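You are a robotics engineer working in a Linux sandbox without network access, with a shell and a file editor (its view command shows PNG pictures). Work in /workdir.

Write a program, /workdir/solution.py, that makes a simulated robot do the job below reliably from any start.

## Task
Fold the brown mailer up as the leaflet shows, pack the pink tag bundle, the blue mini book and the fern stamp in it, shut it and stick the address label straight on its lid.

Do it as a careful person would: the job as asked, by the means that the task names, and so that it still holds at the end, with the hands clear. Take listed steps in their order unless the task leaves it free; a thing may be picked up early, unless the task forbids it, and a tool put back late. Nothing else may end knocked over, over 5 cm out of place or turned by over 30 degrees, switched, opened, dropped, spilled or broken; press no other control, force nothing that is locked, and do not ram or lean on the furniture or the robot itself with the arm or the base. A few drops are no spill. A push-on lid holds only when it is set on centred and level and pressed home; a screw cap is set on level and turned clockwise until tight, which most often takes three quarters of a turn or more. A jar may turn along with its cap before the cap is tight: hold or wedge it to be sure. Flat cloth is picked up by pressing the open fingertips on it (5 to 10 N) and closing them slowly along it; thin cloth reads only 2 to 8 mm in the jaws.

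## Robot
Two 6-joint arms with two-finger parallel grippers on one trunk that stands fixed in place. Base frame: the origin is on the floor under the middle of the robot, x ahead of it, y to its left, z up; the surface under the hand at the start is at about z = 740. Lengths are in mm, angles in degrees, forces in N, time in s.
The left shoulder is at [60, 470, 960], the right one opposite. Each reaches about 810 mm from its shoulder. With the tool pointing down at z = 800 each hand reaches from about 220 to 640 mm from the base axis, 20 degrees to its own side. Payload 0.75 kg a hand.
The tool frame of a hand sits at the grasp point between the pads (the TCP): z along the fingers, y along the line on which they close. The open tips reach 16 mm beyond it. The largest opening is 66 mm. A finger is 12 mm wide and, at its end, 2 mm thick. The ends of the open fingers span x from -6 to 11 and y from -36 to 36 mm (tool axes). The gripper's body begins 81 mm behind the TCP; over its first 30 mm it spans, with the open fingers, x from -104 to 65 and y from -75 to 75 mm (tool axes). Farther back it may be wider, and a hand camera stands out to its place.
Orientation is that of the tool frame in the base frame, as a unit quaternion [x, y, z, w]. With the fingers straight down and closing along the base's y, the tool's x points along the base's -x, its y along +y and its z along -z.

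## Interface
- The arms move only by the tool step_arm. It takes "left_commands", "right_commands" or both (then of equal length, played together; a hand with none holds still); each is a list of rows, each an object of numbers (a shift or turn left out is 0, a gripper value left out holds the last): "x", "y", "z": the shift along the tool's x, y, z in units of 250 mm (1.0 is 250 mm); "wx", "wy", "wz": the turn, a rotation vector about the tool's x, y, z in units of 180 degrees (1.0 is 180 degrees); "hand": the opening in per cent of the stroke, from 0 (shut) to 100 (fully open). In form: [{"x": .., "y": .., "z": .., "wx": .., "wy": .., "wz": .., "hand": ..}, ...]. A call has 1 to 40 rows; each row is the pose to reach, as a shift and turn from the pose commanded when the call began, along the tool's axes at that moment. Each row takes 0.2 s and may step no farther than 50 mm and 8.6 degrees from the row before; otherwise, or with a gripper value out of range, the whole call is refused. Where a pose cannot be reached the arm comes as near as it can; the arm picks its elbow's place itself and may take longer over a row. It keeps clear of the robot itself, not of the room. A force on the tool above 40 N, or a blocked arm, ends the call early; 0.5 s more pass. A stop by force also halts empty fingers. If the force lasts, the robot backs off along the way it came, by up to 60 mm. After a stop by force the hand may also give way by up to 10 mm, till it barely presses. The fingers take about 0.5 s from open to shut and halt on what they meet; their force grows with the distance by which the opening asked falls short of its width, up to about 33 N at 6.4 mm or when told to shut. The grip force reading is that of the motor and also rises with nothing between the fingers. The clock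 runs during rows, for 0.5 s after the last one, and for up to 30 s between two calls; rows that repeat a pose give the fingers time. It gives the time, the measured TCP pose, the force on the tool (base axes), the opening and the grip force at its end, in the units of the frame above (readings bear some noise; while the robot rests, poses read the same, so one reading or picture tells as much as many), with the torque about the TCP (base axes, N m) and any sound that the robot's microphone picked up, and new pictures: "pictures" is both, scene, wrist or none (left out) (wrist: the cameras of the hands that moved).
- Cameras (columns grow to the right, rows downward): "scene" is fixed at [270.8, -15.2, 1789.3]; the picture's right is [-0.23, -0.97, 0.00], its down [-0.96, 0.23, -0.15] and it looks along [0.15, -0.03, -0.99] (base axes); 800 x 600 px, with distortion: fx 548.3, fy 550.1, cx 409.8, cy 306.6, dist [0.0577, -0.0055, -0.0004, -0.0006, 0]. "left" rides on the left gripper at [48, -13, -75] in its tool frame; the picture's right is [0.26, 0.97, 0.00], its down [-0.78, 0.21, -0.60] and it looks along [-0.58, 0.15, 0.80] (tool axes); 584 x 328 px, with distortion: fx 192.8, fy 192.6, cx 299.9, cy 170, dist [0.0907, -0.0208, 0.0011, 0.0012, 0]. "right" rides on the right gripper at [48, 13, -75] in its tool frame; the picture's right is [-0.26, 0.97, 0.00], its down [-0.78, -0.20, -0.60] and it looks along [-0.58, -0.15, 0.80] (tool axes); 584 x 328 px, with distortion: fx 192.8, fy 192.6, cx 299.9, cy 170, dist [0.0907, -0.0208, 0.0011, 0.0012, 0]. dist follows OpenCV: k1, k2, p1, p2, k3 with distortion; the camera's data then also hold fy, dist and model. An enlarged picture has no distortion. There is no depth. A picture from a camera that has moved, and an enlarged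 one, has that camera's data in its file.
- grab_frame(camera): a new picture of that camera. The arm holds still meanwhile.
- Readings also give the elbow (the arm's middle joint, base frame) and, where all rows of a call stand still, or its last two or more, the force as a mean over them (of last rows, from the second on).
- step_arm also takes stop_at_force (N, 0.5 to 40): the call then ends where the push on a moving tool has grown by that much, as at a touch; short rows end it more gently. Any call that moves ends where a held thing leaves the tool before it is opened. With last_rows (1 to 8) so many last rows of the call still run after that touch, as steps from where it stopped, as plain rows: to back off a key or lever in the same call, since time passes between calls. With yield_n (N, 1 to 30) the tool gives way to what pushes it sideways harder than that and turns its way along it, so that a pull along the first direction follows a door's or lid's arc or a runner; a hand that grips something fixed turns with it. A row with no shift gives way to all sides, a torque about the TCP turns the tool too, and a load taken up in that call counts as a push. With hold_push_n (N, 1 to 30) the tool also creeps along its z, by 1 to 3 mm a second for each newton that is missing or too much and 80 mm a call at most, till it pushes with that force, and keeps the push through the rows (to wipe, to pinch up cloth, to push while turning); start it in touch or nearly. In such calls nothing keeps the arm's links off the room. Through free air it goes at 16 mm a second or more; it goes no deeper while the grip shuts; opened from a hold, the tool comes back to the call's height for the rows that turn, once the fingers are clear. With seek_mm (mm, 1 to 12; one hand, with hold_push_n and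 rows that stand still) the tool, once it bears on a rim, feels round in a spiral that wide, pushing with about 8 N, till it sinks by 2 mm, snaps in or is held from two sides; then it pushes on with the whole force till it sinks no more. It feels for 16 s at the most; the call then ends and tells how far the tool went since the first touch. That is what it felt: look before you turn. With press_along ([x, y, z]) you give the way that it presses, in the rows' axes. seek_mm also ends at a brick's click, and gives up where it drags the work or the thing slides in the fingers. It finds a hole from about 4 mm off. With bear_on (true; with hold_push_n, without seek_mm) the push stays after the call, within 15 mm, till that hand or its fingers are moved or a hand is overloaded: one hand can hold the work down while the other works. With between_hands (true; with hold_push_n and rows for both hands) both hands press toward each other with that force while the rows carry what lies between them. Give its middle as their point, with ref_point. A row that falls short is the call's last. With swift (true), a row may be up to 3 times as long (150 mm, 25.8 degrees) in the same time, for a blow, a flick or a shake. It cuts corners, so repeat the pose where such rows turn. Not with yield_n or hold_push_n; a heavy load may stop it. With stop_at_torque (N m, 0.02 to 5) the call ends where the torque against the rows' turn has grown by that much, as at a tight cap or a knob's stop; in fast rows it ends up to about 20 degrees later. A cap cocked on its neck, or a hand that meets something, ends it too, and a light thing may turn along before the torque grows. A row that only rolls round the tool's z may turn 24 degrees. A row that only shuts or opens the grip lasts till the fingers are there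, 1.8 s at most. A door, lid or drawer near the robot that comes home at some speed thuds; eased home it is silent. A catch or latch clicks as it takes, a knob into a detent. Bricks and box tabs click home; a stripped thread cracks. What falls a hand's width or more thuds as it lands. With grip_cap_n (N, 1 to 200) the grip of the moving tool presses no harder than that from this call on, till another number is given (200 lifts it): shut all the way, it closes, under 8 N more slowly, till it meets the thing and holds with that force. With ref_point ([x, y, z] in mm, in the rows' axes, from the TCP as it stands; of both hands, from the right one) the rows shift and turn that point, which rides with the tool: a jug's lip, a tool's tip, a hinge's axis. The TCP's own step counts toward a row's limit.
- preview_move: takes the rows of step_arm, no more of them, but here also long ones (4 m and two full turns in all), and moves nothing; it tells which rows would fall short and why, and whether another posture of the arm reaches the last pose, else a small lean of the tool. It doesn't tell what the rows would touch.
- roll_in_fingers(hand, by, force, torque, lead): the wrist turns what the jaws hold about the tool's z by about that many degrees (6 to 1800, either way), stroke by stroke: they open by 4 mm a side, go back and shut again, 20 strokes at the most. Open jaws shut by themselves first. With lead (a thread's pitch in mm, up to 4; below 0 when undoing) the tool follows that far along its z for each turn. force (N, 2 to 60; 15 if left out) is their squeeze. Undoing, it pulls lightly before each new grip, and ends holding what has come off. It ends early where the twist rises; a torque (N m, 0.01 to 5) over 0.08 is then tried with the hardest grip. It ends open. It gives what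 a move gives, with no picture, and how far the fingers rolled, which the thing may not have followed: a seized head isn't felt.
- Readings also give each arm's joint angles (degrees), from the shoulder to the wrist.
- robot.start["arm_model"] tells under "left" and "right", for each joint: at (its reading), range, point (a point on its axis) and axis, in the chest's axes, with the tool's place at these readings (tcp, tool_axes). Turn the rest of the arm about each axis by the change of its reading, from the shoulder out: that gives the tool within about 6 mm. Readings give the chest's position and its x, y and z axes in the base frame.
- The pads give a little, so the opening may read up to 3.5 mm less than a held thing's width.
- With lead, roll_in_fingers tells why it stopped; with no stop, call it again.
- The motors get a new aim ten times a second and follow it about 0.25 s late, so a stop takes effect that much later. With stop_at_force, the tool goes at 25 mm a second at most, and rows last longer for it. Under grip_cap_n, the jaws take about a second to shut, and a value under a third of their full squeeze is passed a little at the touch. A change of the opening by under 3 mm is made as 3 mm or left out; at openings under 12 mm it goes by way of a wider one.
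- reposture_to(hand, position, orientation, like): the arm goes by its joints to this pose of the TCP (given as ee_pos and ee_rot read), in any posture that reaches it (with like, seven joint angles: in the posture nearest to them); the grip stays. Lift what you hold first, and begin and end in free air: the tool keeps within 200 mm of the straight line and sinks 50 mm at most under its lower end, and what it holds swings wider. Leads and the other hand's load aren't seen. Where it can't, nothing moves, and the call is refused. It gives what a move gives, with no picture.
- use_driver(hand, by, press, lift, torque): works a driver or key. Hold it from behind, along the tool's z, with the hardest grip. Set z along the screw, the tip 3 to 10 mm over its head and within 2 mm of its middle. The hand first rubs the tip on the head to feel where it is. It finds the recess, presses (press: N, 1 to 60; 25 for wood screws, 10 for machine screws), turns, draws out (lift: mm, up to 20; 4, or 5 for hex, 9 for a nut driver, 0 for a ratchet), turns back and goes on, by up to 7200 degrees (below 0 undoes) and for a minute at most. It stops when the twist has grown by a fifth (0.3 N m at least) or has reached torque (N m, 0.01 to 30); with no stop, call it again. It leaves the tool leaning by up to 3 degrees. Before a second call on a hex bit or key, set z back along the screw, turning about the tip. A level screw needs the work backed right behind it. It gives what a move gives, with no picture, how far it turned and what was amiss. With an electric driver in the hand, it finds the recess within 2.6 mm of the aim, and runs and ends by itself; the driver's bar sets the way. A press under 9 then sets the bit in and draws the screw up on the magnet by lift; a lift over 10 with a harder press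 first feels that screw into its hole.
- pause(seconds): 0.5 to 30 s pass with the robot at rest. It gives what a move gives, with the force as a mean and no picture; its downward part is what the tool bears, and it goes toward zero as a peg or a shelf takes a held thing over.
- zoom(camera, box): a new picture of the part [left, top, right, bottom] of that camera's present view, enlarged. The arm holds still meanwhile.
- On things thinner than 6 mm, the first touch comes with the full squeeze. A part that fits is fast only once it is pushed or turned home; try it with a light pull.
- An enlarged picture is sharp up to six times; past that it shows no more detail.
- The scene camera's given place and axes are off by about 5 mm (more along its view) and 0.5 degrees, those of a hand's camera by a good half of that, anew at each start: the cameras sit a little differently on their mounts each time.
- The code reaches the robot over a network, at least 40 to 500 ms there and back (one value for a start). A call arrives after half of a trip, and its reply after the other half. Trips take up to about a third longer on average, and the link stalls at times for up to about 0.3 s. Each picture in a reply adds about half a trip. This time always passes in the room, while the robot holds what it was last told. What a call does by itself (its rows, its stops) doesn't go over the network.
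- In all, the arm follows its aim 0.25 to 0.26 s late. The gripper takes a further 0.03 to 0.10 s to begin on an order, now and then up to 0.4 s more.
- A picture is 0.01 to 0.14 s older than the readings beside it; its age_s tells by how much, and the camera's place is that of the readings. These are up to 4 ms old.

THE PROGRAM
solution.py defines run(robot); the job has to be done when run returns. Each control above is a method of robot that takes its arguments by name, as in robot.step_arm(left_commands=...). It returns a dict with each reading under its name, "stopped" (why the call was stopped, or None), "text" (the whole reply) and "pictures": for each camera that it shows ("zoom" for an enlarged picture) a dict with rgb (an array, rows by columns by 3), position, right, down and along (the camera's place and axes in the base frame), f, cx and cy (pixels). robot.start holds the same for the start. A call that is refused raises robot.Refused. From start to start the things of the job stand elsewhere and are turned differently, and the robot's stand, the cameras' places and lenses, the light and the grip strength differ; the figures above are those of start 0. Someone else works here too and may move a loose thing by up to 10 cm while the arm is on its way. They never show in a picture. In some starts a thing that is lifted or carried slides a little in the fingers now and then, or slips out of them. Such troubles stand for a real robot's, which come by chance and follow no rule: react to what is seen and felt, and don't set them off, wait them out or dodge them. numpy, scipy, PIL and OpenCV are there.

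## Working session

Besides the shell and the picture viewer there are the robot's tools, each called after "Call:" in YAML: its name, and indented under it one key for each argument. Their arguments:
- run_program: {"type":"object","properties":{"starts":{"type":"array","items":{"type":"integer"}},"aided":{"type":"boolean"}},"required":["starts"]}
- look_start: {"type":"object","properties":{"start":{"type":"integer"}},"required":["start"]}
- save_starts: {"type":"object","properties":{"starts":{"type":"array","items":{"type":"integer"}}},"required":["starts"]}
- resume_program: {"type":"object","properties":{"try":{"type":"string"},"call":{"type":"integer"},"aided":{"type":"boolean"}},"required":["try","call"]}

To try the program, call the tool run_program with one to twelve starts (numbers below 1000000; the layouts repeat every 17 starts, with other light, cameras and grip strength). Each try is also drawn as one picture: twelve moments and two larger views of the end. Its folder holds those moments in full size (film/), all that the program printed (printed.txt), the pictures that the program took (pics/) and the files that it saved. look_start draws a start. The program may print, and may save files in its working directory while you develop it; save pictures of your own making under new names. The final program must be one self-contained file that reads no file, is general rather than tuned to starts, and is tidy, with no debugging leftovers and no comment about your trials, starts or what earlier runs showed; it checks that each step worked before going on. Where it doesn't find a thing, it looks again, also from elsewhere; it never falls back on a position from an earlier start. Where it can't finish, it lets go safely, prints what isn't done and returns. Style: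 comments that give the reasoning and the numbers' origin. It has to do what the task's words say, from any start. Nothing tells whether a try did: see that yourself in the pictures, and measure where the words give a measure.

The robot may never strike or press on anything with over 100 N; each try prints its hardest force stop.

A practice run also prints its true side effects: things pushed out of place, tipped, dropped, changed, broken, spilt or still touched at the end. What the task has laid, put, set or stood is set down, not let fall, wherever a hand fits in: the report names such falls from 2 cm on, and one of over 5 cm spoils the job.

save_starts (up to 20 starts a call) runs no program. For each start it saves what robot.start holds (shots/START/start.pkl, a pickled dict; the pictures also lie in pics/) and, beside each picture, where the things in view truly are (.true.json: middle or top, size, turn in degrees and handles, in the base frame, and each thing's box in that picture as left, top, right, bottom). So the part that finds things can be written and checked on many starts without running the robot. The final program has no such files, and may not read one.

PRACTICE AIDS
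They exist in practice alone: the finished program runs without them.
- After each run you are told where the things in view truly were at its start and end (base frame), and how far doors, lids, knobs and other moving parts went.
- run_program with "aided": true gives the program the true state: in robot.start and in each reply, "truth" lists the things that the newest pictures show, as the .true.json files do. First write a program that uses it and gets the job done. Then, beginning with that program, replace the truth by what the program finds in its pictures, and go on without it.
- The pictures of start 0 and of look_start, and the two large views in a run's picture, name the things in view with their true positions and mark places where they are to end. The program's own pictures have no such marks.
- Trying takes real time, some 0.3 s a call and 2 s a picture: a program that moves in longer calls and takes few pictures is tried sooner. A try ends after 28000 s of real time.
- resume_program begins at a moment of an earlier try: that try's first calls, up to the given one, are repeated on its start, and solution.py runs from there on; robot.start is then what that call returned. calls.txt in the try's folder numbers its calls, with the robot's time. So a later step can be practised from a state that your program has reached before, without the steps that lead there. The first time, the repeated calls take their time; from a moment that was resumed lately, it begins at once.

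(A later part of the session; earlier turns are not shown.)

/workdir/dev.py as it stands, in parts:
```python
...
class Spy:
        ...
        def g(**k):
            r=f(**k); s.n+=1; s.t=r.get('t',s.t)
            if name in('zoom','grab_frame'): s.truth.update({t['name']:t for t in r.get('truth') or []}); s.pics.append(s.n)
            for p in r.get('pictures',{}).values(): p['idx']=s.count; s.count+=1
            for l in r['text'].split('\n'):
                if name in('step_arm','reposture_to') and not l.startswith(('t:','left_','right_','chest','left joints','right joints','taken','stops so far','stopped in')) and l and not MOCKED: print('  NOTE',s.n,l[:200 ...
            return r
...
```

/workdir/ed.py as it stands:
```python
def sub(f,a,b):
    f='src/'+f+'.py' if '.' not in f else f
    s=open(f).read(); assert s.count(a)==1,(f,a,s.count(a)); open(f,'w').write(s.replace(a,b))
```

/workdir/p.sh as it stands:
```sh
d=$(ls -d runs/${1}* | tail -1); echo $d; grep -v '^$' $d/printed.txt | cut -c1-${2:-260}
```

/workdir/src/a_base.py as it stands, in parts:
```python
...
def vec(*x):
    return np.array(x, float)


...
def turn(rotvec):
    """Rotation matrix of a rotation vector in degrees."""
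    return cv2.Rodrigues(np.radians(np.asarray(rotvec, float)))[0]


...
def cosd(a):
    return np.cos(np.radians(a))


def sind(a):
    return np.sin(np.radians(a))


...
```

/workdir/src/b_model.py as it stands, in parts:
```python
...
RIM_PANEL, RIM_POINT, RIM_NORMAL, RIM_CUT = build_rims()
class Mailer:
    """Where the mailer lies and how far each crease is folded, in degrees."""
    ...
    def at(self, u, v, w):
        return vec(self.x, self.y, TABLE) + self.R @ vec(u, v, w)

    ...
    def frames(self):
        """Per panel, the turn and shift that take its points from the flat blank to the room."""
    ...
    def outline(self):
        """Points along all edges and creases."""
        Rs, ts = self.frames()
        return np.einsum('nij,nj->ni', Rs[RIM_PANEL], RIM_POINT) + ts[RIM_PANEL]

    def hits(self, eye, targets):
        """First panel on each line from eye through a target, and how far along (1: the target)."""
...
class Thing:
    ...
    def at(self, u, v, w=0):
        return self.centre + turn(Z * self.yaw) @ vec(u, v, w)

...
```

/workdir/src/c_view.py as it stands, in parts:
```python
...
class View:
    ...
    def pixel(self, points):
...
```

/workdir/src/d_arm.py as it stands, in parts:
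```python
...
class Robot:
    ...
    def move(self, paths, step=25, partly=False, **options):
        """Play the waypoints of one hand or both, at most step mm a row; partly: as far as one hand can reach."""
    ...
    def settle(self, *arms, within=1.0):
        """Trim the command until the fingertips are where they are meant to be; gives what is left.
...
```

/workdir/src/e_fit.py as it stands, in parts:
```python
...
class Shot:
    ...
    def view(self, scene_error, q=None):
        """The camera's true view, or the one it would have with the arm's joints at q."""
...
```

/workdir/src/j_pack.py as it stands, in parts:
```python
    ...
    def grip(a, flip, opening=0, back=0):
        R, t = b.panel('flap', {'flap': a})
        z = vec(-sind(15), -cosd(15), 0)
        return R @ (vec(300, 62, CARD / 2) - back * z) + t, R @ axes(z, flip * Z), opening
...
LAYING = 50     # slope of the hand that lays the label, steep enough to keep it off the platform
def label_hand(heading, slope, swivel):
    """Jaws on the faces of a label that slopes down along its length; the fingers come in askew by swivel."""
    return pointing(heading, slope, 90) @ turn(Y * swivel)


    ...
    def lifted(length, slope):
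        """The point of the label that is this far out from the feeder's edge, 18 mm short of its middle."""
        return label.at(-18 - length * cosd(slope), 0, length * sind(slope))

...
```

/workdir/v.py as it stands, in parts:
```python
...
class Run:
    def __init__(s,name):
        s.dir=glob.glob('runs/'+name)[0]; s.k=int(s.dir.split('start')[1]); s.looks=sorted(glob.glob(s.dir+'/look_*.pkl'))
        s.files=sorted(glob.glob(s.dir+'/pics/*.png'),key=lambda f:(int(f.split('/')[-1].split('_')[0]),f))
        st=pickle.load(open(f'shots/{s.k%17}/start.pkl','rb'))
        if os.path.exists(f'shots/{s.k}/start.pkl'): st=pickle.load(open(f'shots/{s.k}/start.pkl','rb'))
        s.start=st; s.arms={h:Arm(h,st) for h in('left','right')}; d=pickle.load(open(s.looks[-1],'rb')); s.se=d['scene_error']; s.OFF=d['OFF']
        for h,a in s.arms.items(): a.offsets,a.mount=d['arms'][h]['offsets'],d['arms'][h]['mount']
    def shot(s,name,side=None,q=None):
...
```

View /workdir/runs/061_start13/film.png

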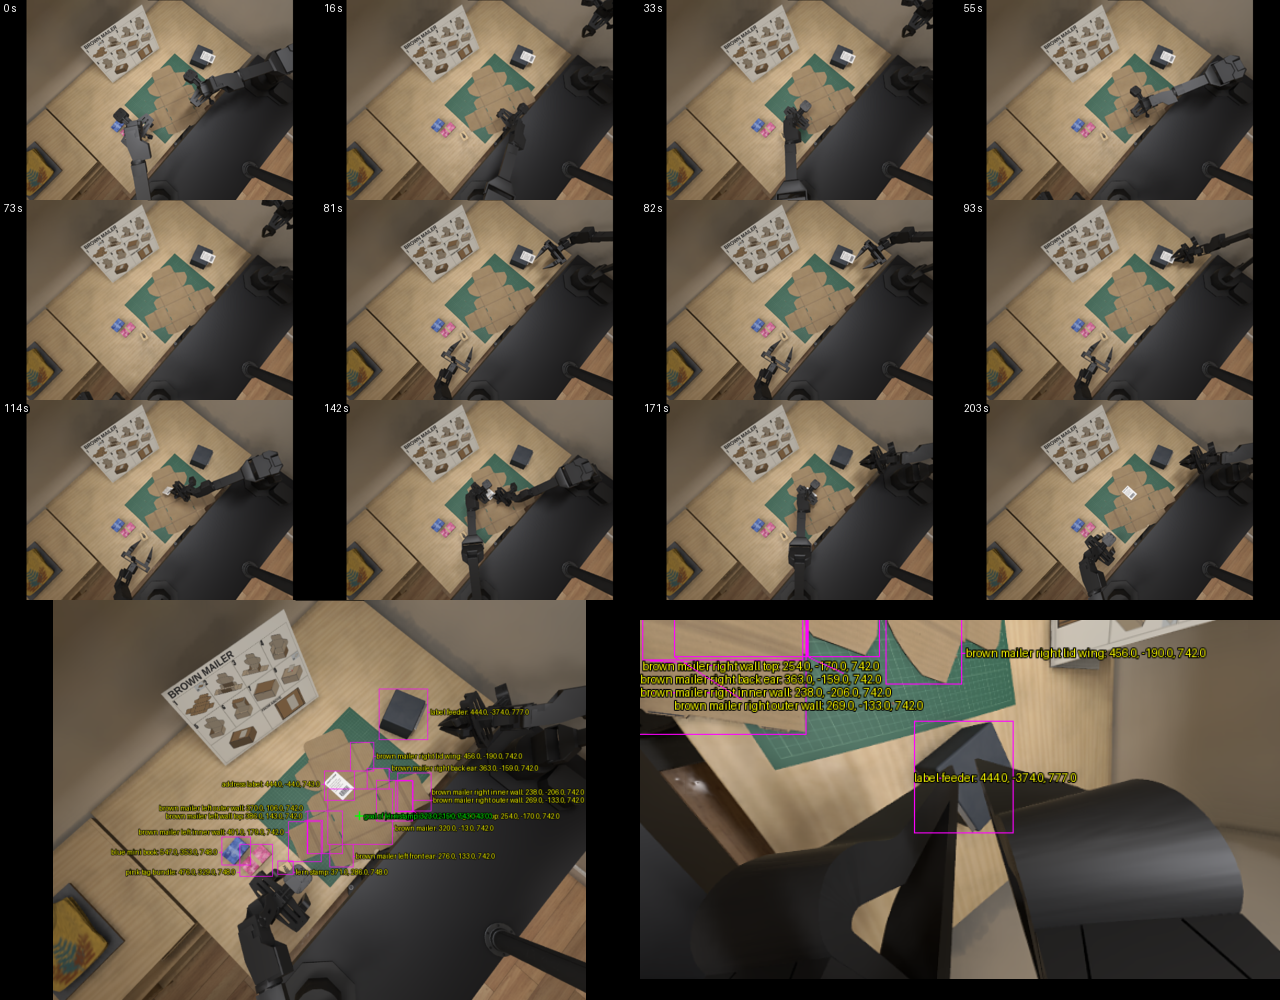

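```bash
cd /workdir; for k in 4 14 13 7; do sh p.sh 061_start$k 200 | grep -v find_item; done; grep -v smooth runs/061_start13/trace.txt | cut -c1-110; ls runs/061_start13/pics/*.png | tail -8
```

```text
runs/061_start4
survey  @298,-64,12.3 [-2.6 -1.2 -0.7] [ 1.6  0.3 -0.4 -2.  -1.   0.6] [-2.3 -0.2  0.2  4.4  2.5 -0.9]
76 find_label address label (array([ 355., -448.,  815.]), -23) None
aim [419.1 -16.3 743. ]
77 find_label address label (array([ 355., -448.,  815.]), -23) None
83 check_label address label (array([ 355., -448.,  815.]), -23) None
  88 grip 1.3 miss [ 1.7 -0.8  3.3]
label style 0 tilt 46
label in hand {'name': 'address label', 'centre': [434.0, -16.0, 818.0], 'size': [60.0, 90.0, 0.0], 'yaw': -90.0, 'tilt': 55, 'foot_top_z': [782.0, 855.0]} [415.  -17.8 843. ]
runs/061_start14
survey  @293,-13,-19.3 [ 2.2 -0.6 -0.3] [-0.2  0.   0.1  1.  -1.2 -1.7] [ 0.3  0.3 -0.4 -0.8 -0.2  2.1]
76 find_label address label (array([ 357., -356.,  815.]), -1) None
aim [436.  -40.3 743. ]
77 find_label address label (array([ 357., -356.,  815.]), -1) None
82 check_label address label (array([ 357., -356.,  815.]), -1) None
  89 grip 1.1 miss [3.1 0.7 6.6]
label style 0 tilt 47
label in hand {'name': 'address label', 'centre': [455.0, -40.0, 815.0], 'size': [60.0, 90.0, 0.0], 'yaw': -90.0, 'tilt': 55, 'foot_top_z': [779.0, 851.0]} [437.6 -40.6 842.3]
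runs/061_start13
survey  @314,-11,-21.8 [0.4 0.7 0.2] [-0.4 -0.1  0.5  0.9 -0.7  1.2] [ 0.7  0.2 -0.1 -1.6 -0.7  0.4]
76 find_label address label (array([ 410., -385.,  815.]), 17) None
aim [439.5 -39.2 743. ]
77 find_label address label (array([ 410., -385.,  815.]), 17) None
83 check_label address label (array([ 410., -385.,  815.]), 17) None
  90 grip 0.4 miss [ 4.3 -1.6  6. ]
label style 14 tilt 46
label in hand {'name': 'address label', 'centre': [459.0, -38.0, 817.0], 'size': [60.0, 90.0, 0.0], 'yaw': -90.0, 'tilt': 55, 'foot_top_z': [781.0, 854.0]} [440.3 -38.6 844.4]
runs/061_start7
survey  @312,-18,22.3 [ 1.1 -1.4 -0.7] [ 0.6  0.  -0.  -0.2 -1.6  4.4] [-0.7 -0.1  0.2  1.1  0.1 -0.8]
76 find_label address label (array([ 490., -433.,  815.]), 36) None
aim [408.7  46.3 743. ]
77 find_label address label (array([ 490., -433.,  815.]), 36) None
83 check_label address label (array([ 490., -433.,  815.]), 36) None
  88 grip 2.2 miss [2.7 0.4 5. ]
label style 0 tilt 46
label in hand {'name': 'address label', 'centre': [428.0, 47.0, 814.0], 'size': [60.0, 90.0, 0.0], 'yaw': -89.0, 'tilt': 55, 'foot_top_z': [777.0, 851.0]} [409.8  45.2 843.3]
70 watch:950 l tip [-103.  272.  234.] miss [-0.6  0.4 -1.4] F [-0.  2.  2.] w 65.9
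72 watch:950 r tip [ 114. -267.  234.] miss [ 0.8  0.  -1.5] F [ 2. -1.  1.] w 65.9
79 peel_label:1668 r tip [ -80. -394.  103.] miss [ 0.1 -1.7 -0.3] F [ 0. -2.  3.] w 37.1
80 settle:583 r tip [ -81. -389.  102.] miss [-0.5  2.6 -1.1] F [ 1. -0.  1.] w 37.1
81 settle:583 r tip [ -81. -389.  105.] miss [-0.7  3.2  1.6] F [ 1.  0. -4.] w 37.1
82 settle:583 r tip [ -81. -389.  104.] miss [-0.7  2.8  1.5] F [-1.  1. -3.] w 37.1
84 peel_label:1672 r tip [ -57. -374.   76.] miss [0.4 1.3 0.9] F [-4. -1.  3.] w 37.1
85 settle:583 r tip [ -57. -372.   75.] miss [-0.2  2.4 -0.5] F [-0.  1.  2.] w 37.1
86 settle:583 r tip [ -57. -376.   74.] miss [-0.1 -0.7 -1.1] F [ 3. -1. -5.] w 37.1
87 settle:583 r tip [ -57. -376.   75.] miss [-0.2 -1.2  0.5] F [-2. -0. -5.] w 37.1
88 peel_label:1675 r tip [ -57. -375.   76.] miss [ 0.2 -0.1  1.5] F [-1.  0. -0.] w 28.1
89 peel_label:1676 r tip [ -60. -377.   82.] miss [ 1.  -1.3  1.6] F [ 6.  2. -4.] w 6.5
90 grip:899 r tip [ -56. -377.   87.] miss [ 4.3 -1.6  6. ] F [3. 2. 5.] w 0.4
91 peel_label:1680 r tip [ -69. -379.  136.] miss [-0.5 -0.3 -0.6] F [ 4.  1. -3.] w 0.4
92 peel_label:1682 r tip [ -56. -376.  232.] miss [ 0.7 -1.6 -3.4] F [-0. -1. -4.] w 0.4
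97 stick_label:1693 r tip [ -3. -19. 101.] miss [-3.   0.8 -1.9] F [1. 2. 2.] w 0.4
98 settle:583 r tip [ -1. -21. 101.] miss [-0.6 -0.9 -2.2] F [-5. -4.  1.] w 0.4
99 settle:583 r tip [  1. -20. 104.] miss [ 1.2 -0.1  1.4] F [-1.  1. -4.] w 0.4
100 settle:583 r tip [  0. -20. 104.] miss [ 0.5 -0.1  1.4] F [ 4.  7. -3.] w 0.4
104 stick_label:1698 r tip [ -2. -20.  73.] miss [ 2.7 -0.1  1.4] F [2. 2. 2.] w 0.4
105 settle:583 r tip [ -7. -20.  71.] miss [-2.3  0.2 -1.2] F [-0.  0.  1.] w 0.4
106 settle:583 r tip [ -6. -19.  72.] miss [-1.2  0.6 -0.2] F [0. 1. 2.] w 0.4
107 settle:583 r tip [ -6. -20.  71.] miss [-1.3  0.1 -0.6] F [-1. -1.  2.] w 0.4
108 stick_label:1698 r tip [ -6. -19.  62.] miss [-0.7  0.8 -0.4] F [0. 2. 2.] w 0.4
109 settle:583 r tip [ -4. -20.  64.] miss [ 0.8 -0.3  1.6] F [-1. -0. -5.] w 0.4
110 settle:583 r tip [ -4. -19.  64.] miss [1.3 1.  1.8] F [-0.  0.  2.] w 0.4
111 settle:583 r tip [ -6. -21.  61.] miss [-0.5 -0.7 -1.4] F [1. 1. 2.] w 0.4
112 stick_label:1698 r tip [-13. -21.  52.] miss [ 1.6 -1.4 -1.3] F [1. 1. 2.] w 0.4
113 settle:583 r tip [-15. -19.  53.] miss [-0.7  0.7 -0.3] F [ 5.  6. -4.] w 0.4
114 settle:583 r tip [-15. -21.  53.] miss [-0.4 -0.9 -0.6] F [ 0. -0. -3.] w 0.4
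115 settle:583 r tip [-15. -19.  54.] miss [-0.1  0.8  0.5] F [-1.  0. -4.] w 0.4
116 stick_label:1698 r tip [-25. -18.  39.] miss [-1.5  1.6 -1.1] F [1. 0. 2.] w 0.4
117 settle:583 r tip [-26. -19.  39.] miss [-2.5  1.1 -0.6] F [ 3.  4. -5.] w 0.4
118 settle:583 r tip [-25. -20.  40.] miss [-1.1  0.4  0.2] F [ 2.  6. -5.] w 0.4
119 settle:583 r tip [-24. -20.  40.] miss [ 0.4 -0.3  0.6] F [0. 1. 2.] w 0.4
120 stick_label:1698 r tip [-28. -23.  25.] miss [ 1.9 -2.9  0.5] F [2. 0. 2.] w 0.4
121 settle:583 r tip [-31. -22.  21.] miss [-0.8 -1.6 -3. ] F [-2. -5.  4.] w 0.4
122 settle:583 r tip [-30. -21.  22.] miss [-0.5 -0.8 -2.4] F [-3. -4.  1.] w 0.4
123 stick_label:1698 r tip [-30. -18.  18.] miss [2.6 2.2 6.5] F [-4. -7.  8.] w 0.4
124 settle:583 r tip [-30. -17.  17.] miss [2.9 2.6 6. ] F [-4. -7. 10.] w 0.4
125 settle:583 r tip [-30. -18.  17.] miss [2.7 2.3 5.8] F [-2. -5.  7.] w 0.4
127 press:977 l tip [ 25. -21.  13.] miss [-0.8 -1.3 -1.2] F [-10.   7.   3.] w 0.0
128 settle:583 l tip [ 25. -20.  14.] miss [-0.6 -0.5 -0.1] F [10. -9. -6.] w 0.0
129 press:979 l tip [ 28. -21.   7.] miss [ 1.7 -0.7  1.8] F [-3.  1. 10.] w 0.0
130 ungrip:903 r tip [-28. -17.  17.] miss [4.3 2.6 5.5] F [0. 1. 0.] w 10.4
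131 stick_label:1704 r tip [-53. -21.  16.] miss [ 2.5 -0.9  0.5] F [ 3.  5. -5.] w 10.4
132 leave:894 r tip [-119. -291.  234.] miss [ 1.2 -1.1 -1.3] F [2. 3. 1.] w 10.4
133 leave:894 l tip [-119.  291.  237.] miss [0.6 0.9 1.5] F [ 4. -2.  0.] w 0.0
154 leave:894 l tip [-119.  292.  236.] miss [0.4 1.9 0.7] F [ 5. -3.  0.] w 65.9
runs/061_start13/pics/087_scene.png
runs/061_start13/pics/088_scene.png
runs/061_start13/pics/089_scene.png
runs/061_start13/pics/090_scene.png
runs/061_start13/pics/097_zoom.png
runs/061_start13/pics/121_zoom.png
runs/061_start13/pics/122_zoom.png
runs/061_start13/pics/123_zoom.png
```

```bash
cd /workdir; cat > e.py <<'E'
from ed import sub
sub('j_pack',"""    def lifted(length, slope):
        \"\"\"The point of the label that is this far out from the feeder's edge, 18 mm short of its middle.\"\"\"
        return label.at(-18 - length * cosd(slope), 0, length * sind(slope))

""","")
sub('j_pack',"label_hand(label.yaw, slope, swivel), lifted(10, 0)","label_hand(label.yaw, slope, swivel), label.at(-27, 0)")
sub('j_pack',"""    b.move({arm: [(way[2][0] + part * (lifted(15, slope / 2) - way[2][0]), None, 42 - 32 * part)
                  for part in (0.25, 0.5, 0.75, 1)]})
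    b.grip(arm, 10)
    # 63 mm of the label stick to the liner; the part that is free is kept straight.
    b.move({arm: [(lifted(15.5 + k, slope - 10) + min(k, 63) * turn(Z * label.yaw)[:, 0],)
                  for k in (5, 10, 20, 30, 45, 63, 75, 90)]}, step=4)
""","""    b.move({arm: [(label.at(*raised(0, 0, slope) * (1, 1, part)), None, 42 - 32 * part) for part in (0.25, 0.5, 0.75, 1)]})
    b.grip(arm, 10)
    b.move({arm: [(label.at(*raised(length, 36, slope)),) for length in (5, 10, 20, 30, 45, 60)]
            + [(label.at(*raised(60, 36, slope) + (-20, 0, 16)),)]}, step=4)
""")
sub('j_pack',"    # The hand draws back as it shuts,","    # The hand rises as it shuts,")
sub('j_pack',"""def on_lid(b, u, w):""","""def raised(length, angle, slope):
    \"\"\"Where the fingertips are from the label's middle, when this much of its far 60 mm stands up at this angle.

    The near 30 mm stay in line with the fingers, which hold 12 mm of them.
    \"\"\"
    return vec(length - 15, 0, 0) + length * vec(-cosd(angle), 0, sind(angle)) + 18 * vec(-cosd(slope), 0, sind(slope))


def on_lid(b, u, w):""")
sub('j_pack',"""    for slope in (62, LAYING, 40, 28, 16, 6):
        b.move({arm: [(on_lid(b, 45 - 78 * cosd(min(slope, LAYING)), 78 * sind(slope)) - shift, R)]}, step=4)
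        b.settle(arm)
""","""    # Under its own weight the label hangs at 57 degrees.
    for angle, above in ((57, 8), (57, 0), (42, 0), (28, 0), (14, 0), (2, 0)):
        u, _, w = raised(60, angle, LAYING)
        b.move({arm: [(on_lid(b, u, w + above) - shift, R)]}, step=4)
        b.settle(arm, within=2)
""")
sub('j_pack',"((-38, 10), (-46, 11), (-56, 12))","((-32, 13), (-44, 12), (-56, 13))")
sub('j_pack',"((8, 70), (-34, 7), (-56, 12))","((0, 70), (-27, 15), (-56, 13))")
E
PYTHONPATH=. python3 e.py
cat > ls_looks.py <<'E'
exec(open('v.py').read())
for name in sys.argv[1:]:
    r=Run(name)
    for f in r.looks:
        d=pickle.load(open(f,'rb'))
        print(f[-8:-4],d['kind'],d.get('where',d.get('name')),[(s[0],s[1] and s[1][0]) for s in d['shots']],d.get('loose') and len(d['loose']))
E
python3 ls_looks.py 055_start11 | head -50; ls runs/055_start11/pics/*.png | wc -l; ls runs | tail -22
```

```text
0073 find_item pink tag bundle [(24, None)] None
0074 find_item blue mini book [(25, None)] None
0075 find_item fern stamp [(26, None)] None
0076 find_label address label [(27, None)] None
0095 track slide<fold_box [(28, None), (29, 'l'), (30, 'r')] []
0114 track slide<fold_box [(31, None), (32, 'l'), (33, 'r')] []
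0120 track moved<hold<hook [(34, None), (35, 'l')] []
0139 track hook<raise_front<fold_box [(39, None), (40, 'l'), (41, 'r')] 1
0144 track moved<hold<hook [(42, None), (43, 'l')] []
0165 track hook<raise_front<fold_box [(47, None), (48, 'l'), (49, 'r')] 1
0170 track moved<hold<hook [(50, None), (51, 'l')] []
0190 track hook<raise_front<fold_box [(55, None), (56, 'l'), (57, 'r')] 1
0196 track moved<hold<raise_front [(58, None), (59, 'l')] []
0217 track raise_front<fold_box [(63, None), (64, 'l'), (65, 'r')] 1
0235 track slide<fold_box [(66, None), (67, 'l'), (68, 'r')] []
0251 track slide<fold_box [(69, None), (70, 'l'), (71, 'r')] []
0259 track moved<hold<hook [(72, None), (73, 'l')] []
0283 track hook<raise_back<fold_box [(77, None), (78, 'l'), (79, 'r')] 1
0291 track moved<hold<raise_back [(83, None), (84, 'l')] []
0322 track raise_back<fold_box [(88, None), (89, 'l'), (90, 'r')] 3
0330 track moved<hold<bend_back [(91, None), (92, 'r')] []
0349 track bend_back<fold_box [(96, None), (97, 'l'), (98, 'r')] 4
0354 track moved<hold<bend_back [(99, None), (100, 'r')] []
0373 track bend_back<fold_box [(104, None), (105, 'l'), (106, 'r')] 4
0379 track moved<hold<bend_back [(107, None), (108, 'r')] []
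0398 track bend_back<fold_box [(112, None), (113, 'l'), (114, 'r')] 4
0414 track slide<fold_box [(115, None), (116, 'l'), (117, 'r')] []
0422 track moved<hold<fold_back_ear [(118, None), (119, 'l')] []
0439 track fold_back_ear<fold_box [(123, None), (124, 'l')] 2
0454 track fold_front_ear<fold_box [(125, None), (126, 'l')] 2
0471 track fold_front_ear<fold_box [(127, None), (128, 'l')] 2
0478 track moved<hold<fold_back_ear [(129, None)] []
0494 track fold_back_ear<fold_box [(133, None), (134, 'r')] 2
0508 track fold_front_ear<fold_box [(135, None), (136, 'r')] 2
0522 track fold_front_ear<fold_box [(137, None), (138, 'r')] 2
0529 track moved<hold<hook [(139, None)] []
0551 track hook<build_side<fold_box [(143, None), (144, 'l'), (145, 'r')] 1
0556 track moved<hold<build_side [(146, None), (147, 'l')] []
0574 track curl_strip<build_side<fold_box [(148, None), (149, 'l')] 3
0588 track stand<build_side<fold_box [(153, None), (154, 'l'), (155, 'r')] 2
0601 track stand<build_side<fold_box [(156, None), (157, 'l'), (158, 'r')] 2
0607 track moved<hold<build_side [(159, None), (160, 'l')] []
0615 track roll_strip<build_side<fold_box [(161, None), (162, 'r')] 3
0623 track roll_strip<build_side<fold_box [(163, None), (164, 'r')] 2
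0634 track roll_strip<build_side<fold_box [(165, None), (166, 'r')] 2
0653 track fold_box [(167, None), (168, 'l'), (169, 'r')] 17
0659 track fold_box [(173, None), (174, 'l'), (175, 'r')] 17
0665 track fold_box [(179, None), (180, 'l'), (181, 'r')] 17
0671 track fold_box [(185, None), (186, 'l'), (187, 'r')] 17
194
051_start9
052_start0
052_start11
052_start2
052_start4
052_start7
052_start9
053_start0
054_start0
055_start0
055_start11
055_start2
055_start9
056_start9
057_start9
058_start9
059_start2
060_start2
061_start13
061_start14
061_start4
061_start7
```

```bash
cd /workdir; cat >> v.py <<'E'
def load(r,n):
    d=pickle.load(open(r.dir+'/look_%04d.pkl'%n,'rb'))
    for h,a in r.arms.items(): a.q=d['arms'][h]['q']; a.width=d['arms'][h].get('width',66)
    d['S']=[r.shot(*s) for s in d['shots']]
    for h,a in r.arms.items(): a.q=d['arms'][h]['q']
    return d
def sheet(ims,cols,f='view/g.png',w=640):
    ims=[cv2.resize(i,(w,int(i.shape[0]*w/i.shape[1])),interpolation=cv2.INTER_AREA) for i in ims]; h=max(i.shape[0] for i in ims)
    ims=[np.pad(i,((0,h-i.shape[0]),(0,0),(0,0))) for i in ims]; ims+=[ims[0]*0]*(-len(ims)%cols)
    cv2.imwrite(f,np.vstack([np.hstack(ims[i:i+cols]) for i in range(0,len(ims),cols)]))
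E
cat > t64.py <<'E'
exec(open('v.py').read())
ims=[]
for name,n in(('055_start11',283),('055_start11',588),('060_start2',875)):
    r=Run(name); d=load(r,n)
    for s in d['S']: v=s.view(r.se); print(v.rgb.shape,v.f,np.linalg.norm(v.eye-Mailer(*d['true']).at(0,0,0))/v.f[0]); ims.append(v.rgb[:,:,::-1])
sheet(ims,3,w=660)
E
python3 t64.py
```

```text
(600, 800, 3) [561.7 563.5] 1.904662394249574
(328, 584, 3) [192.8 192.6] 1.1512944316044131
(328, 584, 3) [192.8 192.6] 0.8195371247286252
(600, 800, 3) [561.7 563.5] 1.9042549613006163
(328, 584, 3) [192.8 192.6] 2.468296897769169
(328, 584, 3) [192.8 192.6] 0.5285003032621596
(602, 800, 3) [3353.7 3353.7] 0.3247446720059052
(602, 800, 3) [3291.1 3291.1] 0.33682680010888144
(327, 584, 3) [553. 553.] 0.84864043571079
```

View /workdir/view/g.png

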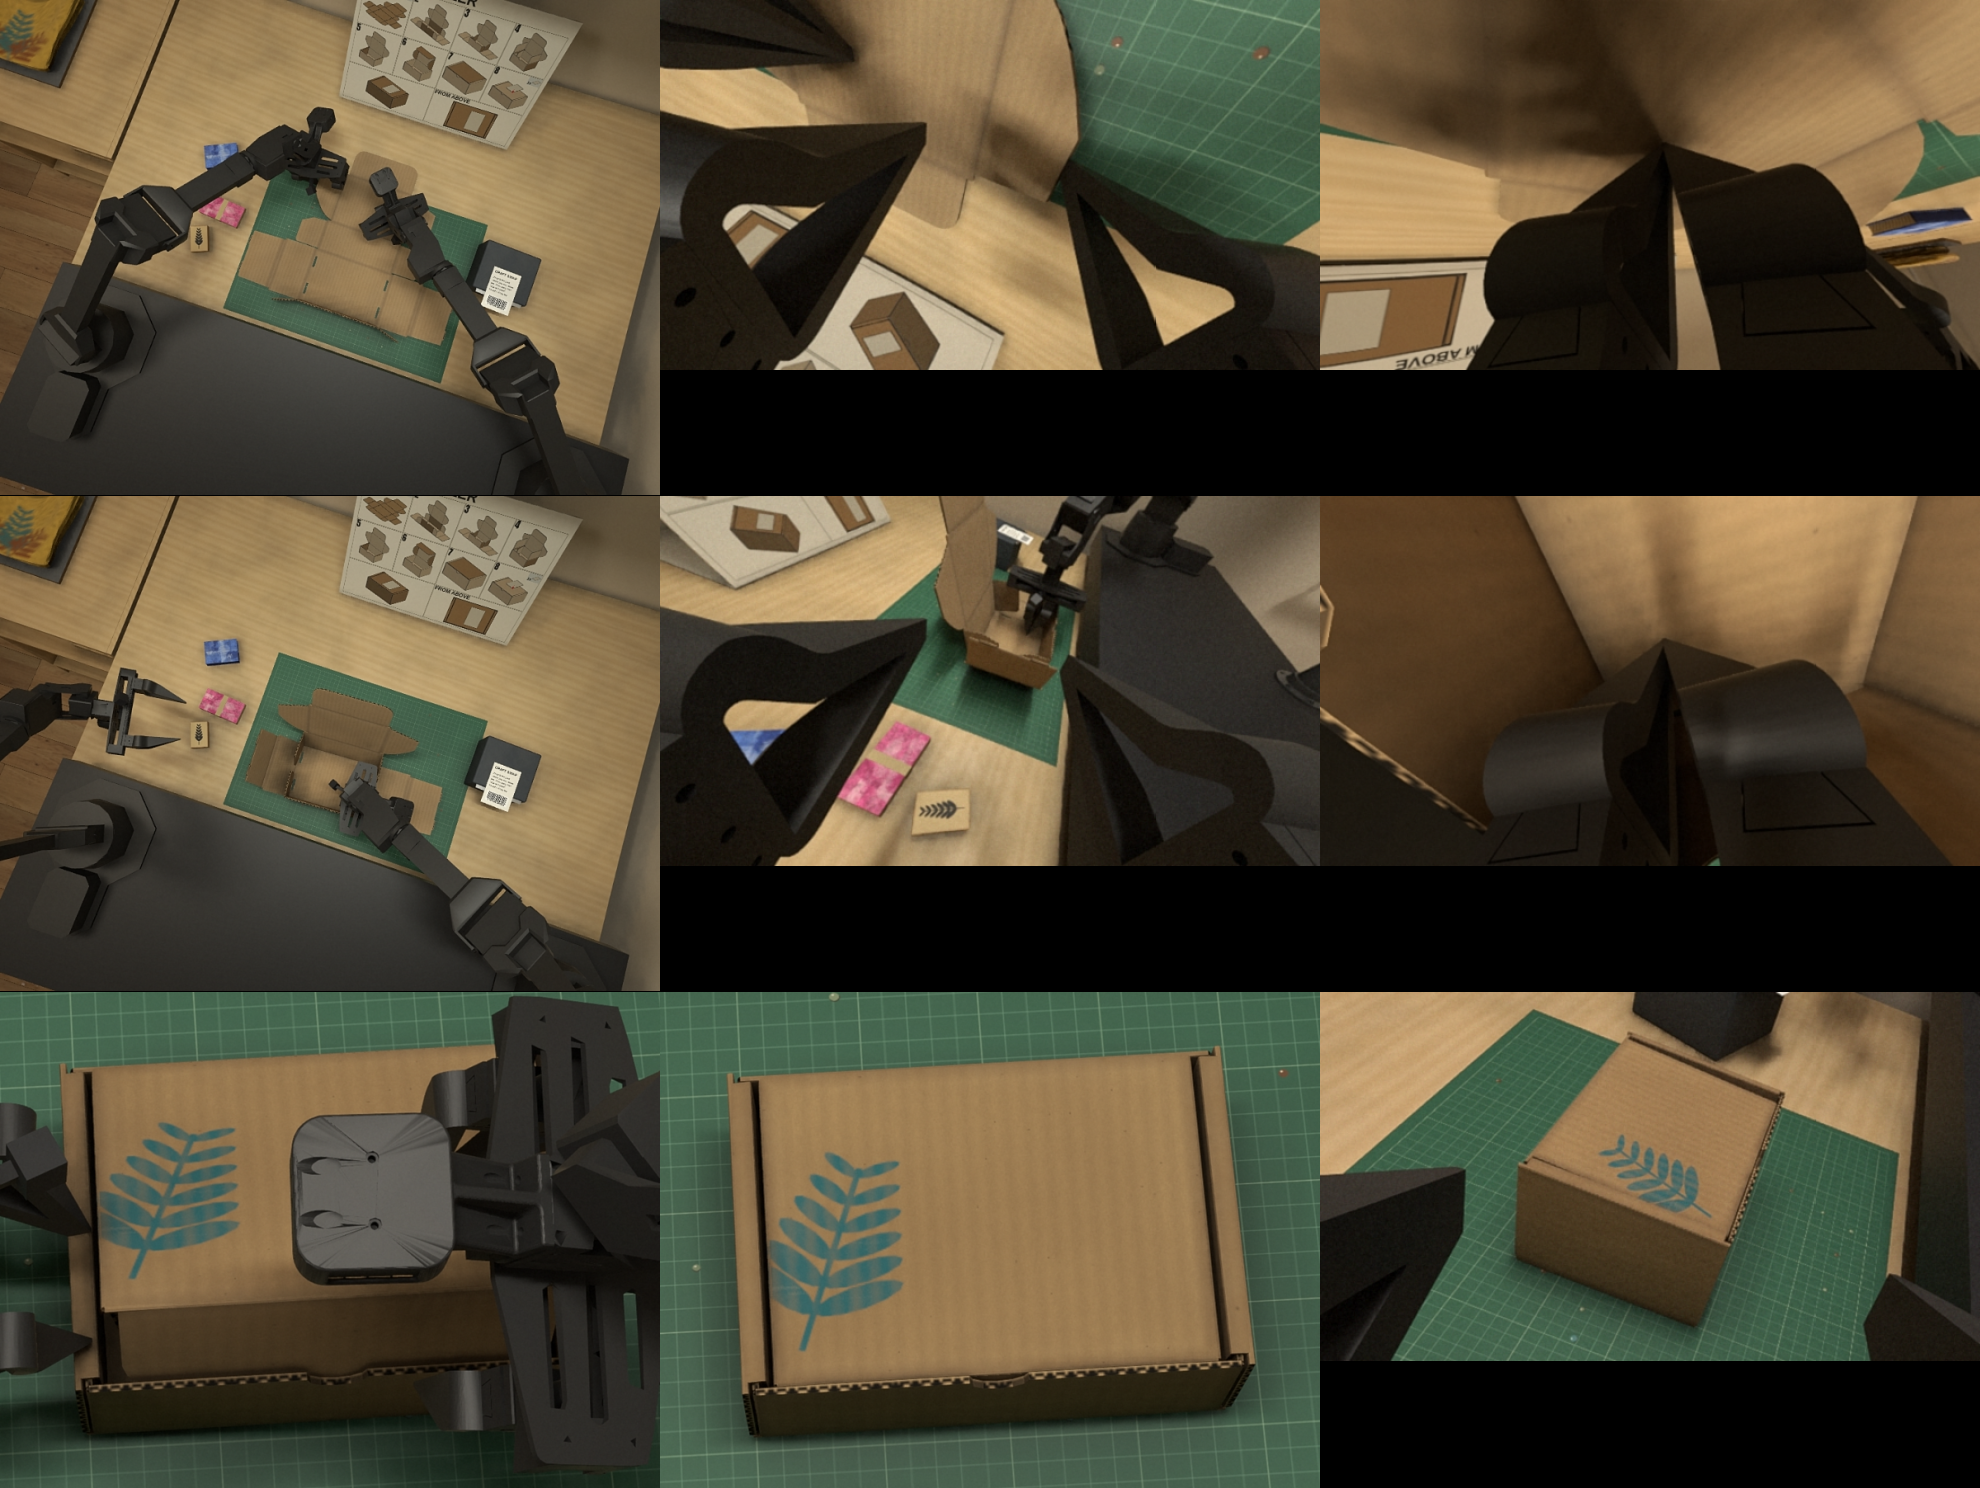

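```bash
cd /workdir; ls runs/055_start11/pics/*.png | xargs -n1 basename | head -45 | tr '\n' ' '; echo; ls runs/060_start2/pics/*.png | xargs -n1 basename | head -20 | tr '\n' ' '; python3 ls_looks.py 060_start2 | head -8;  ls runs/060_start2/pics/*.png | wc -l; python3 ls_looks.py 060_start2 | tail -2; ls runs/061_start13/pics/*.png | xargs -n1 basename | tr '\n' ' '; python3 ls_looks.py 061_start13; cat util.py | head -30
```

```text
000_left.png 000_right.png 000_scene.png 003_scene.png 004_zoom.png 007_left.png 011_left.png 014_left.png 018_left.png 022_left.png 025_left.png 029_left.png 032_left.png 036_left.png 039_left.png 044_right.png 048_right.png 051_right.png 055_right.png 059_right.png 062_right.png 066_right.png 069_right.png 073_right.png 076_right.png 079_scene.png 080_zoom.png 086_scene.png 087_scene.png 088_scene.png 089_scene.png 110_zoom.png 111_zoom.png 112_zoom.png 132_zoom.png 133_zoom.png 134_zoom.png 140_zoom.png 141_zoom.png 150_scene.png 151_left.png 152_right.png 161_zoom.png 162_zoom.png 163_zoom.png 
591_right.png 592_scene.png 593_scene.png 594_scene.png 595_scene.png 607_zoom.png 608_zoom.png 609_zoom.png 616_zoom.png 617_zoom.png 625_scene.png 626_left.png 627_right.png 632_zoom.png 633_zoom.png 640_zoom.png 641_zoom.png 649_zoom.png 650_zoom.png 651_zoom.png 0535 find_item pink tag bundle [(0, None)] None
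0536 find_item blue mini book [(1, None)] None
0537 find_item fern stamp [(2, None)] None
0538 find_label address label [(3, None)] None
0552 track stand<build_side<fold_box [(4, None), (5, 'l'), (6, 'r')] 2
0560 track moved<hold<build_side [(7, None), (8, 'l')] []
0575 track roll_strip<build_side<fold_box [(12, None), (13, 'r')] 3
0583 track roll_strip<build_side<fold_box [(14, None), (15, 'r')] []
103
0897 label None [(96, None), (97, 'l'), (98, 'r')] None
0932 track smooth_label [(99, None), (100, 'l'), (101, 'r')] []
000_left.png 000_right.png 000_scene.png 003_scene.png 004_zoom.png 007_left.png 011_left.png 015_left.png 018_left.png 022_left.png 025_left.png 029_left.png 032_left.png 036_left.png 039_left.png 044_right.png 048_right.png 052_right.png 055_right.png 059_right.png 062_right.png 066_right.png 069_right.png 073_right.png 076_right.png 079_scene.png 080_zoom.png 086_scene.png 087_scene.png 088_scene.png 089_scene.png 090_scene.png 097_zoom.png 121_zoom.png 122_zoom.png 123_zoom.png 0073 find_item pink tag bundle [(24, None)] None
0074 find_item blue mini book [(25, None)] None
0075 find_item fern stamp [(26, None)] None
0076 find_label address label [(27, None)] None
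0077 find_label address label [(28, None)] None
0083 check_label address label [(29, 'r')] None
0103 label None [(30, None), (31, 'l'), (32, 'r')] None
import numpy as np, cv2, json
def loadpic(path):
    d=json.load(open(path+'.json'))
    for k in ('position','right','down','along'): d[k]=np.array(d[k],float)
    d['rgb']=cv2.imread(path+'.png')[:,:,::-1].copy()
    return d
def project(p,P):
    P=np.asarray(P,float)-p['position']
    z=P@p['along']; x=P@p['right']/z; y=P@p['down']/z
    if p.get('dist') is not None:
        k1,k2,p1,p2,k3=p['dist']; r2=x*x+y*y; f=1+k1*r2+k2*r2*r2+k3*r2**3
        x,y=x*f+2*p1*x*y+p2*(r2+2*x*x),y*f+p1*(r2+2*y*y)+2*p2*x*y
    return np.stack([p['cx']+p['f']*x,p['cy']+p.get('fy',p['f'])*y],-1)
def ortho(p,c,yaw,ur,vr,z,res):
    a=np.radians(yaw); U=np.array([np.cos(a),np.sin(a),0]);V=np.array([-np.sin(a),np.cos(a),0])
    u=np.arange(ur[1],ur[0],-res); v=np.arange(vr[1],vr[0],-res)
    P=np.array([c[0],c[1],z])+u[:,None,None]*U+v[None,:,None]*V
    m=project(p,P).astype(np.float32)
    return cv2.remap(p['rgb'],m[...,0],m[...,1],cv2.INTER_LINEAR)
def grid(files,cols,out,scale=1.0,labels=True):
    ims=[]
    for f in files:
        im=cv2.imread(f) if isinstance(f,str) else f
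        ims.append(im)
    w=int(max(i.shape[1] for i in ims)*scale); h=int(max(i.shape[0] for i in ims)*scale)
    res=[]
    for f,im in zip(files,ims):
        s=min(w/im.shape[1],h/im.shape[0]); im=cv2.resize(im,None,fx=s,fy=s,interpolation=cv2.INTER_AREA)
        c=np.zeros((h,w,3),np.uint8); c[:im.shape[0],:im.shape[1]]=im[:h,:w]
        if labels and isinstance(f,str): cv2.putText(c,f.split('/')[-1][:-4],(4,16),0,0.55,(0,255,255),1)xargs: basename: terminated by signal 13
xargs: basename: terminated by signal 13
```

```bash
cd /workdir; cat > e.py <<'E'
from ed import sub
sub('v.py',"        st=pickle.load(open(f'shots/{s.k%17}","        n0=s.files[0].split('/')[-1].split('_')[0]; s.files=[f for f in s.files if f.split('/')[-1].split('_')[0]!=n0]\n        st=pickle.load(open(f'shots/{s.k%17}")
E
PYTHONPATH=. python3 e.py; python3 t64.py
```

```text
(602, 800, 3) [1302.1 1302.1] 0.8216334128331049
(327, 584, 3) [336.8 336.8] 1.39812399177051
(327, 584, 3) [337.4 337.4] 1.43026134661326
(602, 800, 3) [1727.2 1727.2] 0.6192797659579413
(327, 584, 3) [337.8 337.8] 1.4090200809073115
(327, 584, 3) [276.5 276.5] 1.8270953022268492
(602, 800, 3) [3291.1 3291.1] 0.3309216391195054
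(327, 584, 3) [553. 553.] 0.8634875515200966
(327, 584, 3) [552. 552.] 0.8708541821318752
```

View /workdir/view/g.png

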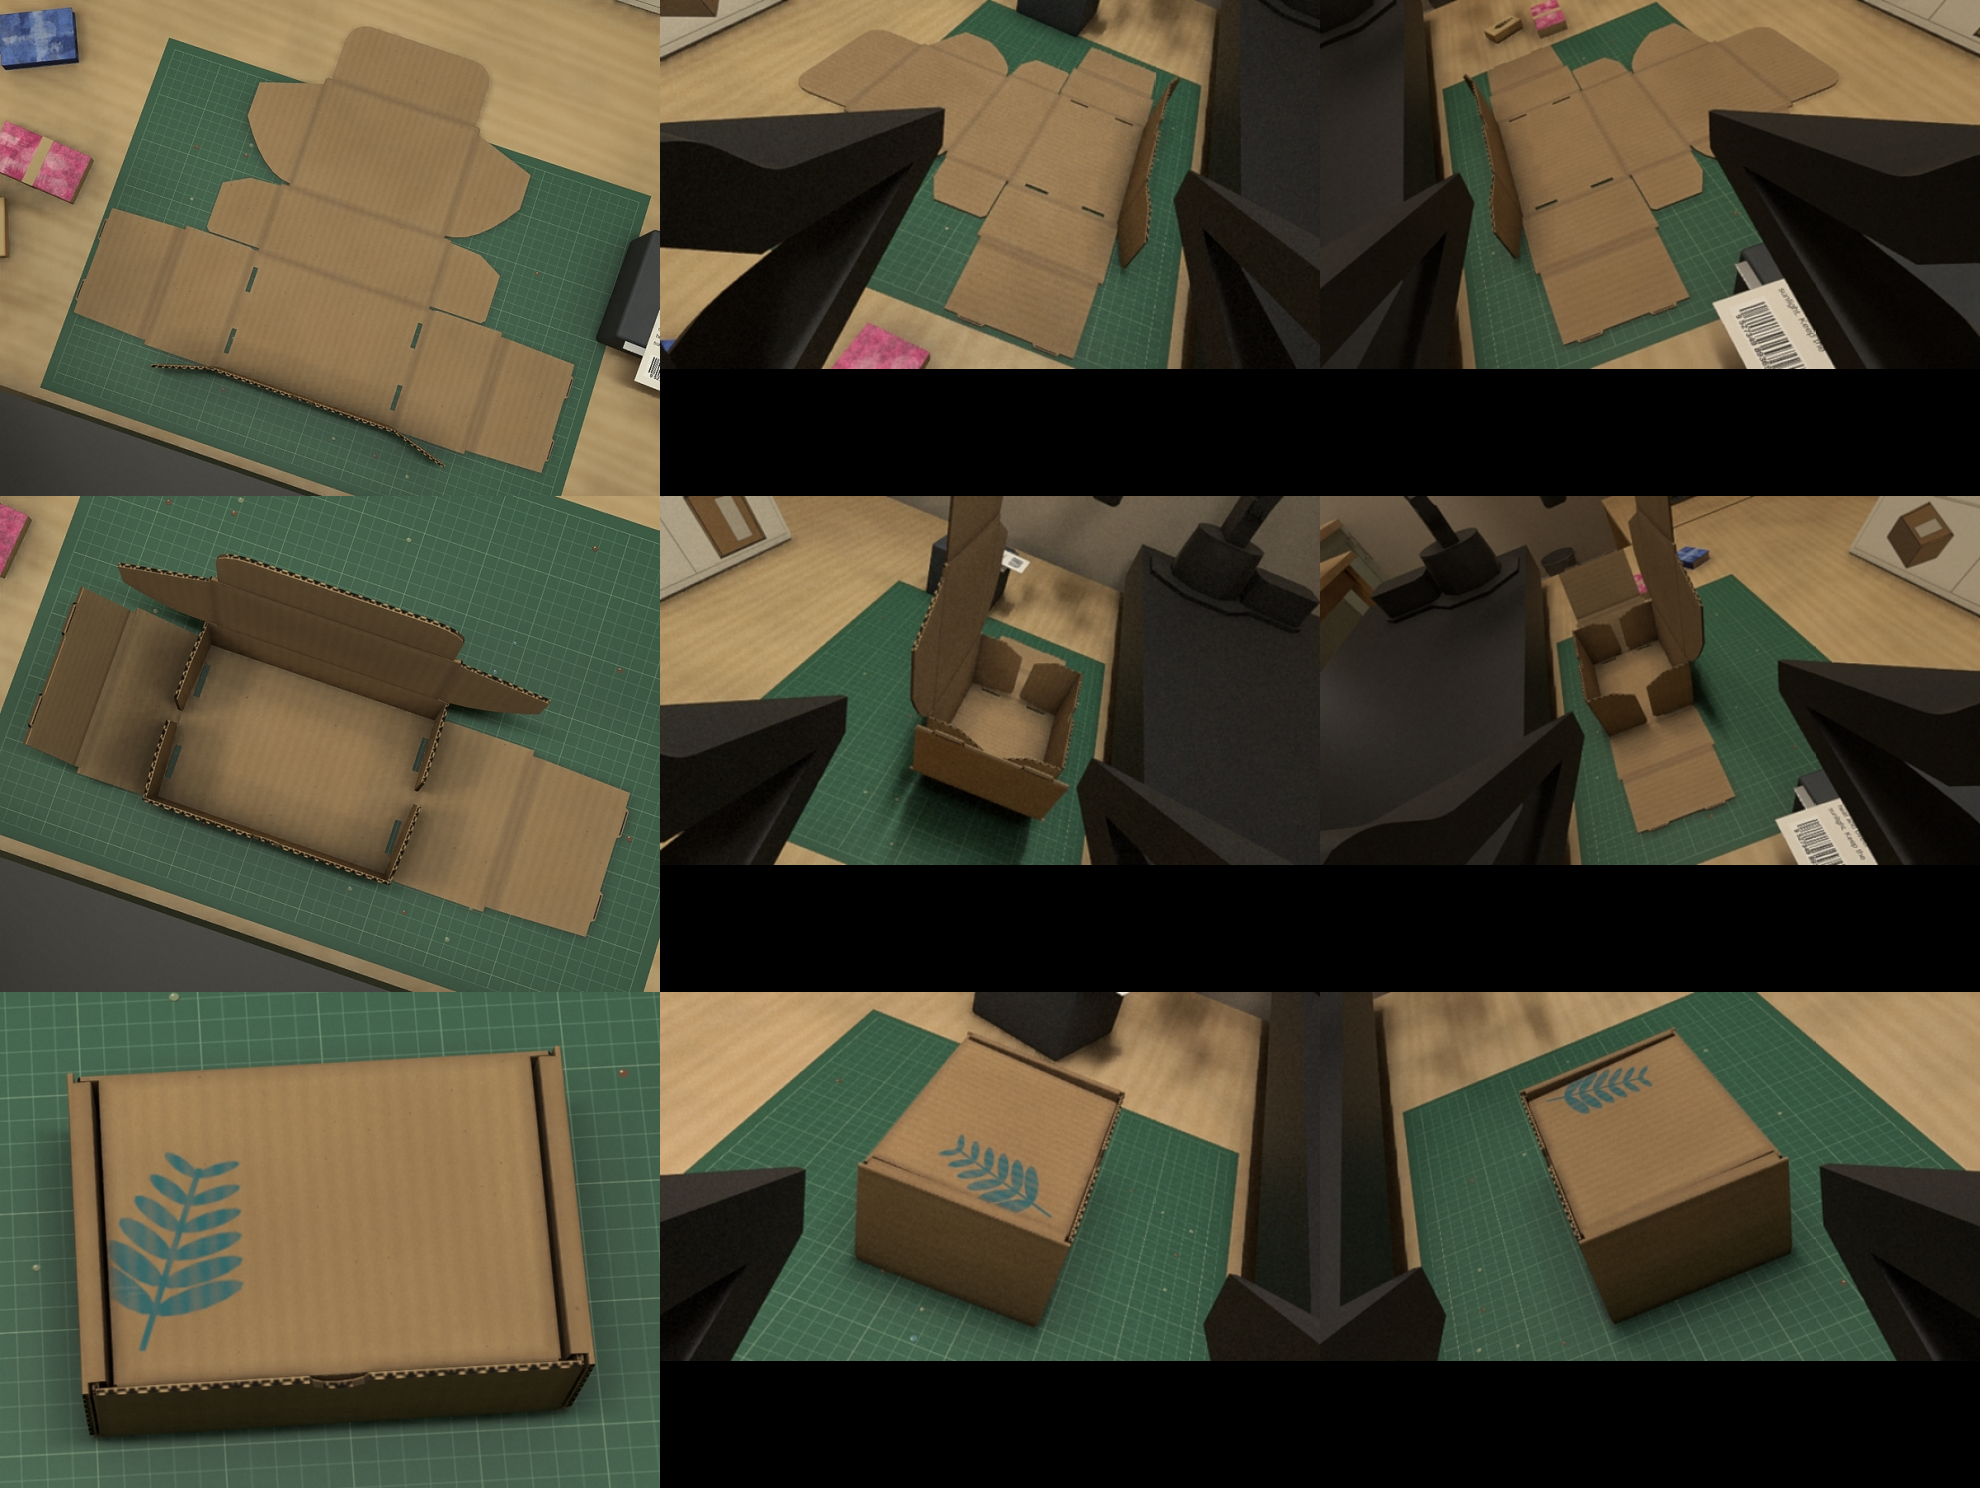

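```bash
cd /workdir; cat > t65.py <<'E'
exec(open('v.py').read())
ims=[]
def crop(v,M,P,half=45,k=7):
    c=v.pixel(P).astype(int); a=np.maximum(c-half,0); im=v.rgb[a[1]:a[1]+2*half,a[0]:a[0]+2*half,::-1]
    im=cv2.resize(np.clip(255*(im/200.)**.7,0,255).astype(np.uint8),None,fx=k,fy=k,interpolation=cv2.INTER_CUBIC)
    Rs,ts=M.frames(); mid=M.outline()
    for side,col in((1,(0,255,255)),(-1,(255,255,0))):
        Q=mid+side*1.5*Rs[RIM_PANEL][:,:,2]; f,s=M.hits(v.eye,Q)
        for p in v.pixel(Q[s>0.997]): cv2.circle(im,tuple(int(x) for x in (p-a+.5)*k),2,col,-1)
    return im
r=Run('055_start11'); d=load(r,588); M=Mailer(*d['true']); v=d['S'][0].view(r.se)
ims+=[crop(v,M,M.at(-50,80,60)),crop(v,M,M.at(50,-85,60))]
r=Run('060_start2'); d=load(r,875); M=Mailer(*d['true']); v=d['S'][0].view(r.se)
ims+=[crop(v,M,M.at(-58,88,70)),crop(v,M,M.at(58,-88,73))]
v=d['S'][1].view(r.se); ims+=[crop(v,M,M.at(-58,88,40))]
d=load(r,688); M=Mailer(*d['true']); v=d['S'][2].view(r.se); ims+=[crop(v,M,M.at(40,-88,70))]
sheet(ims,3,w=630)
E
python3 t65.py
```

```text
(no output)
```

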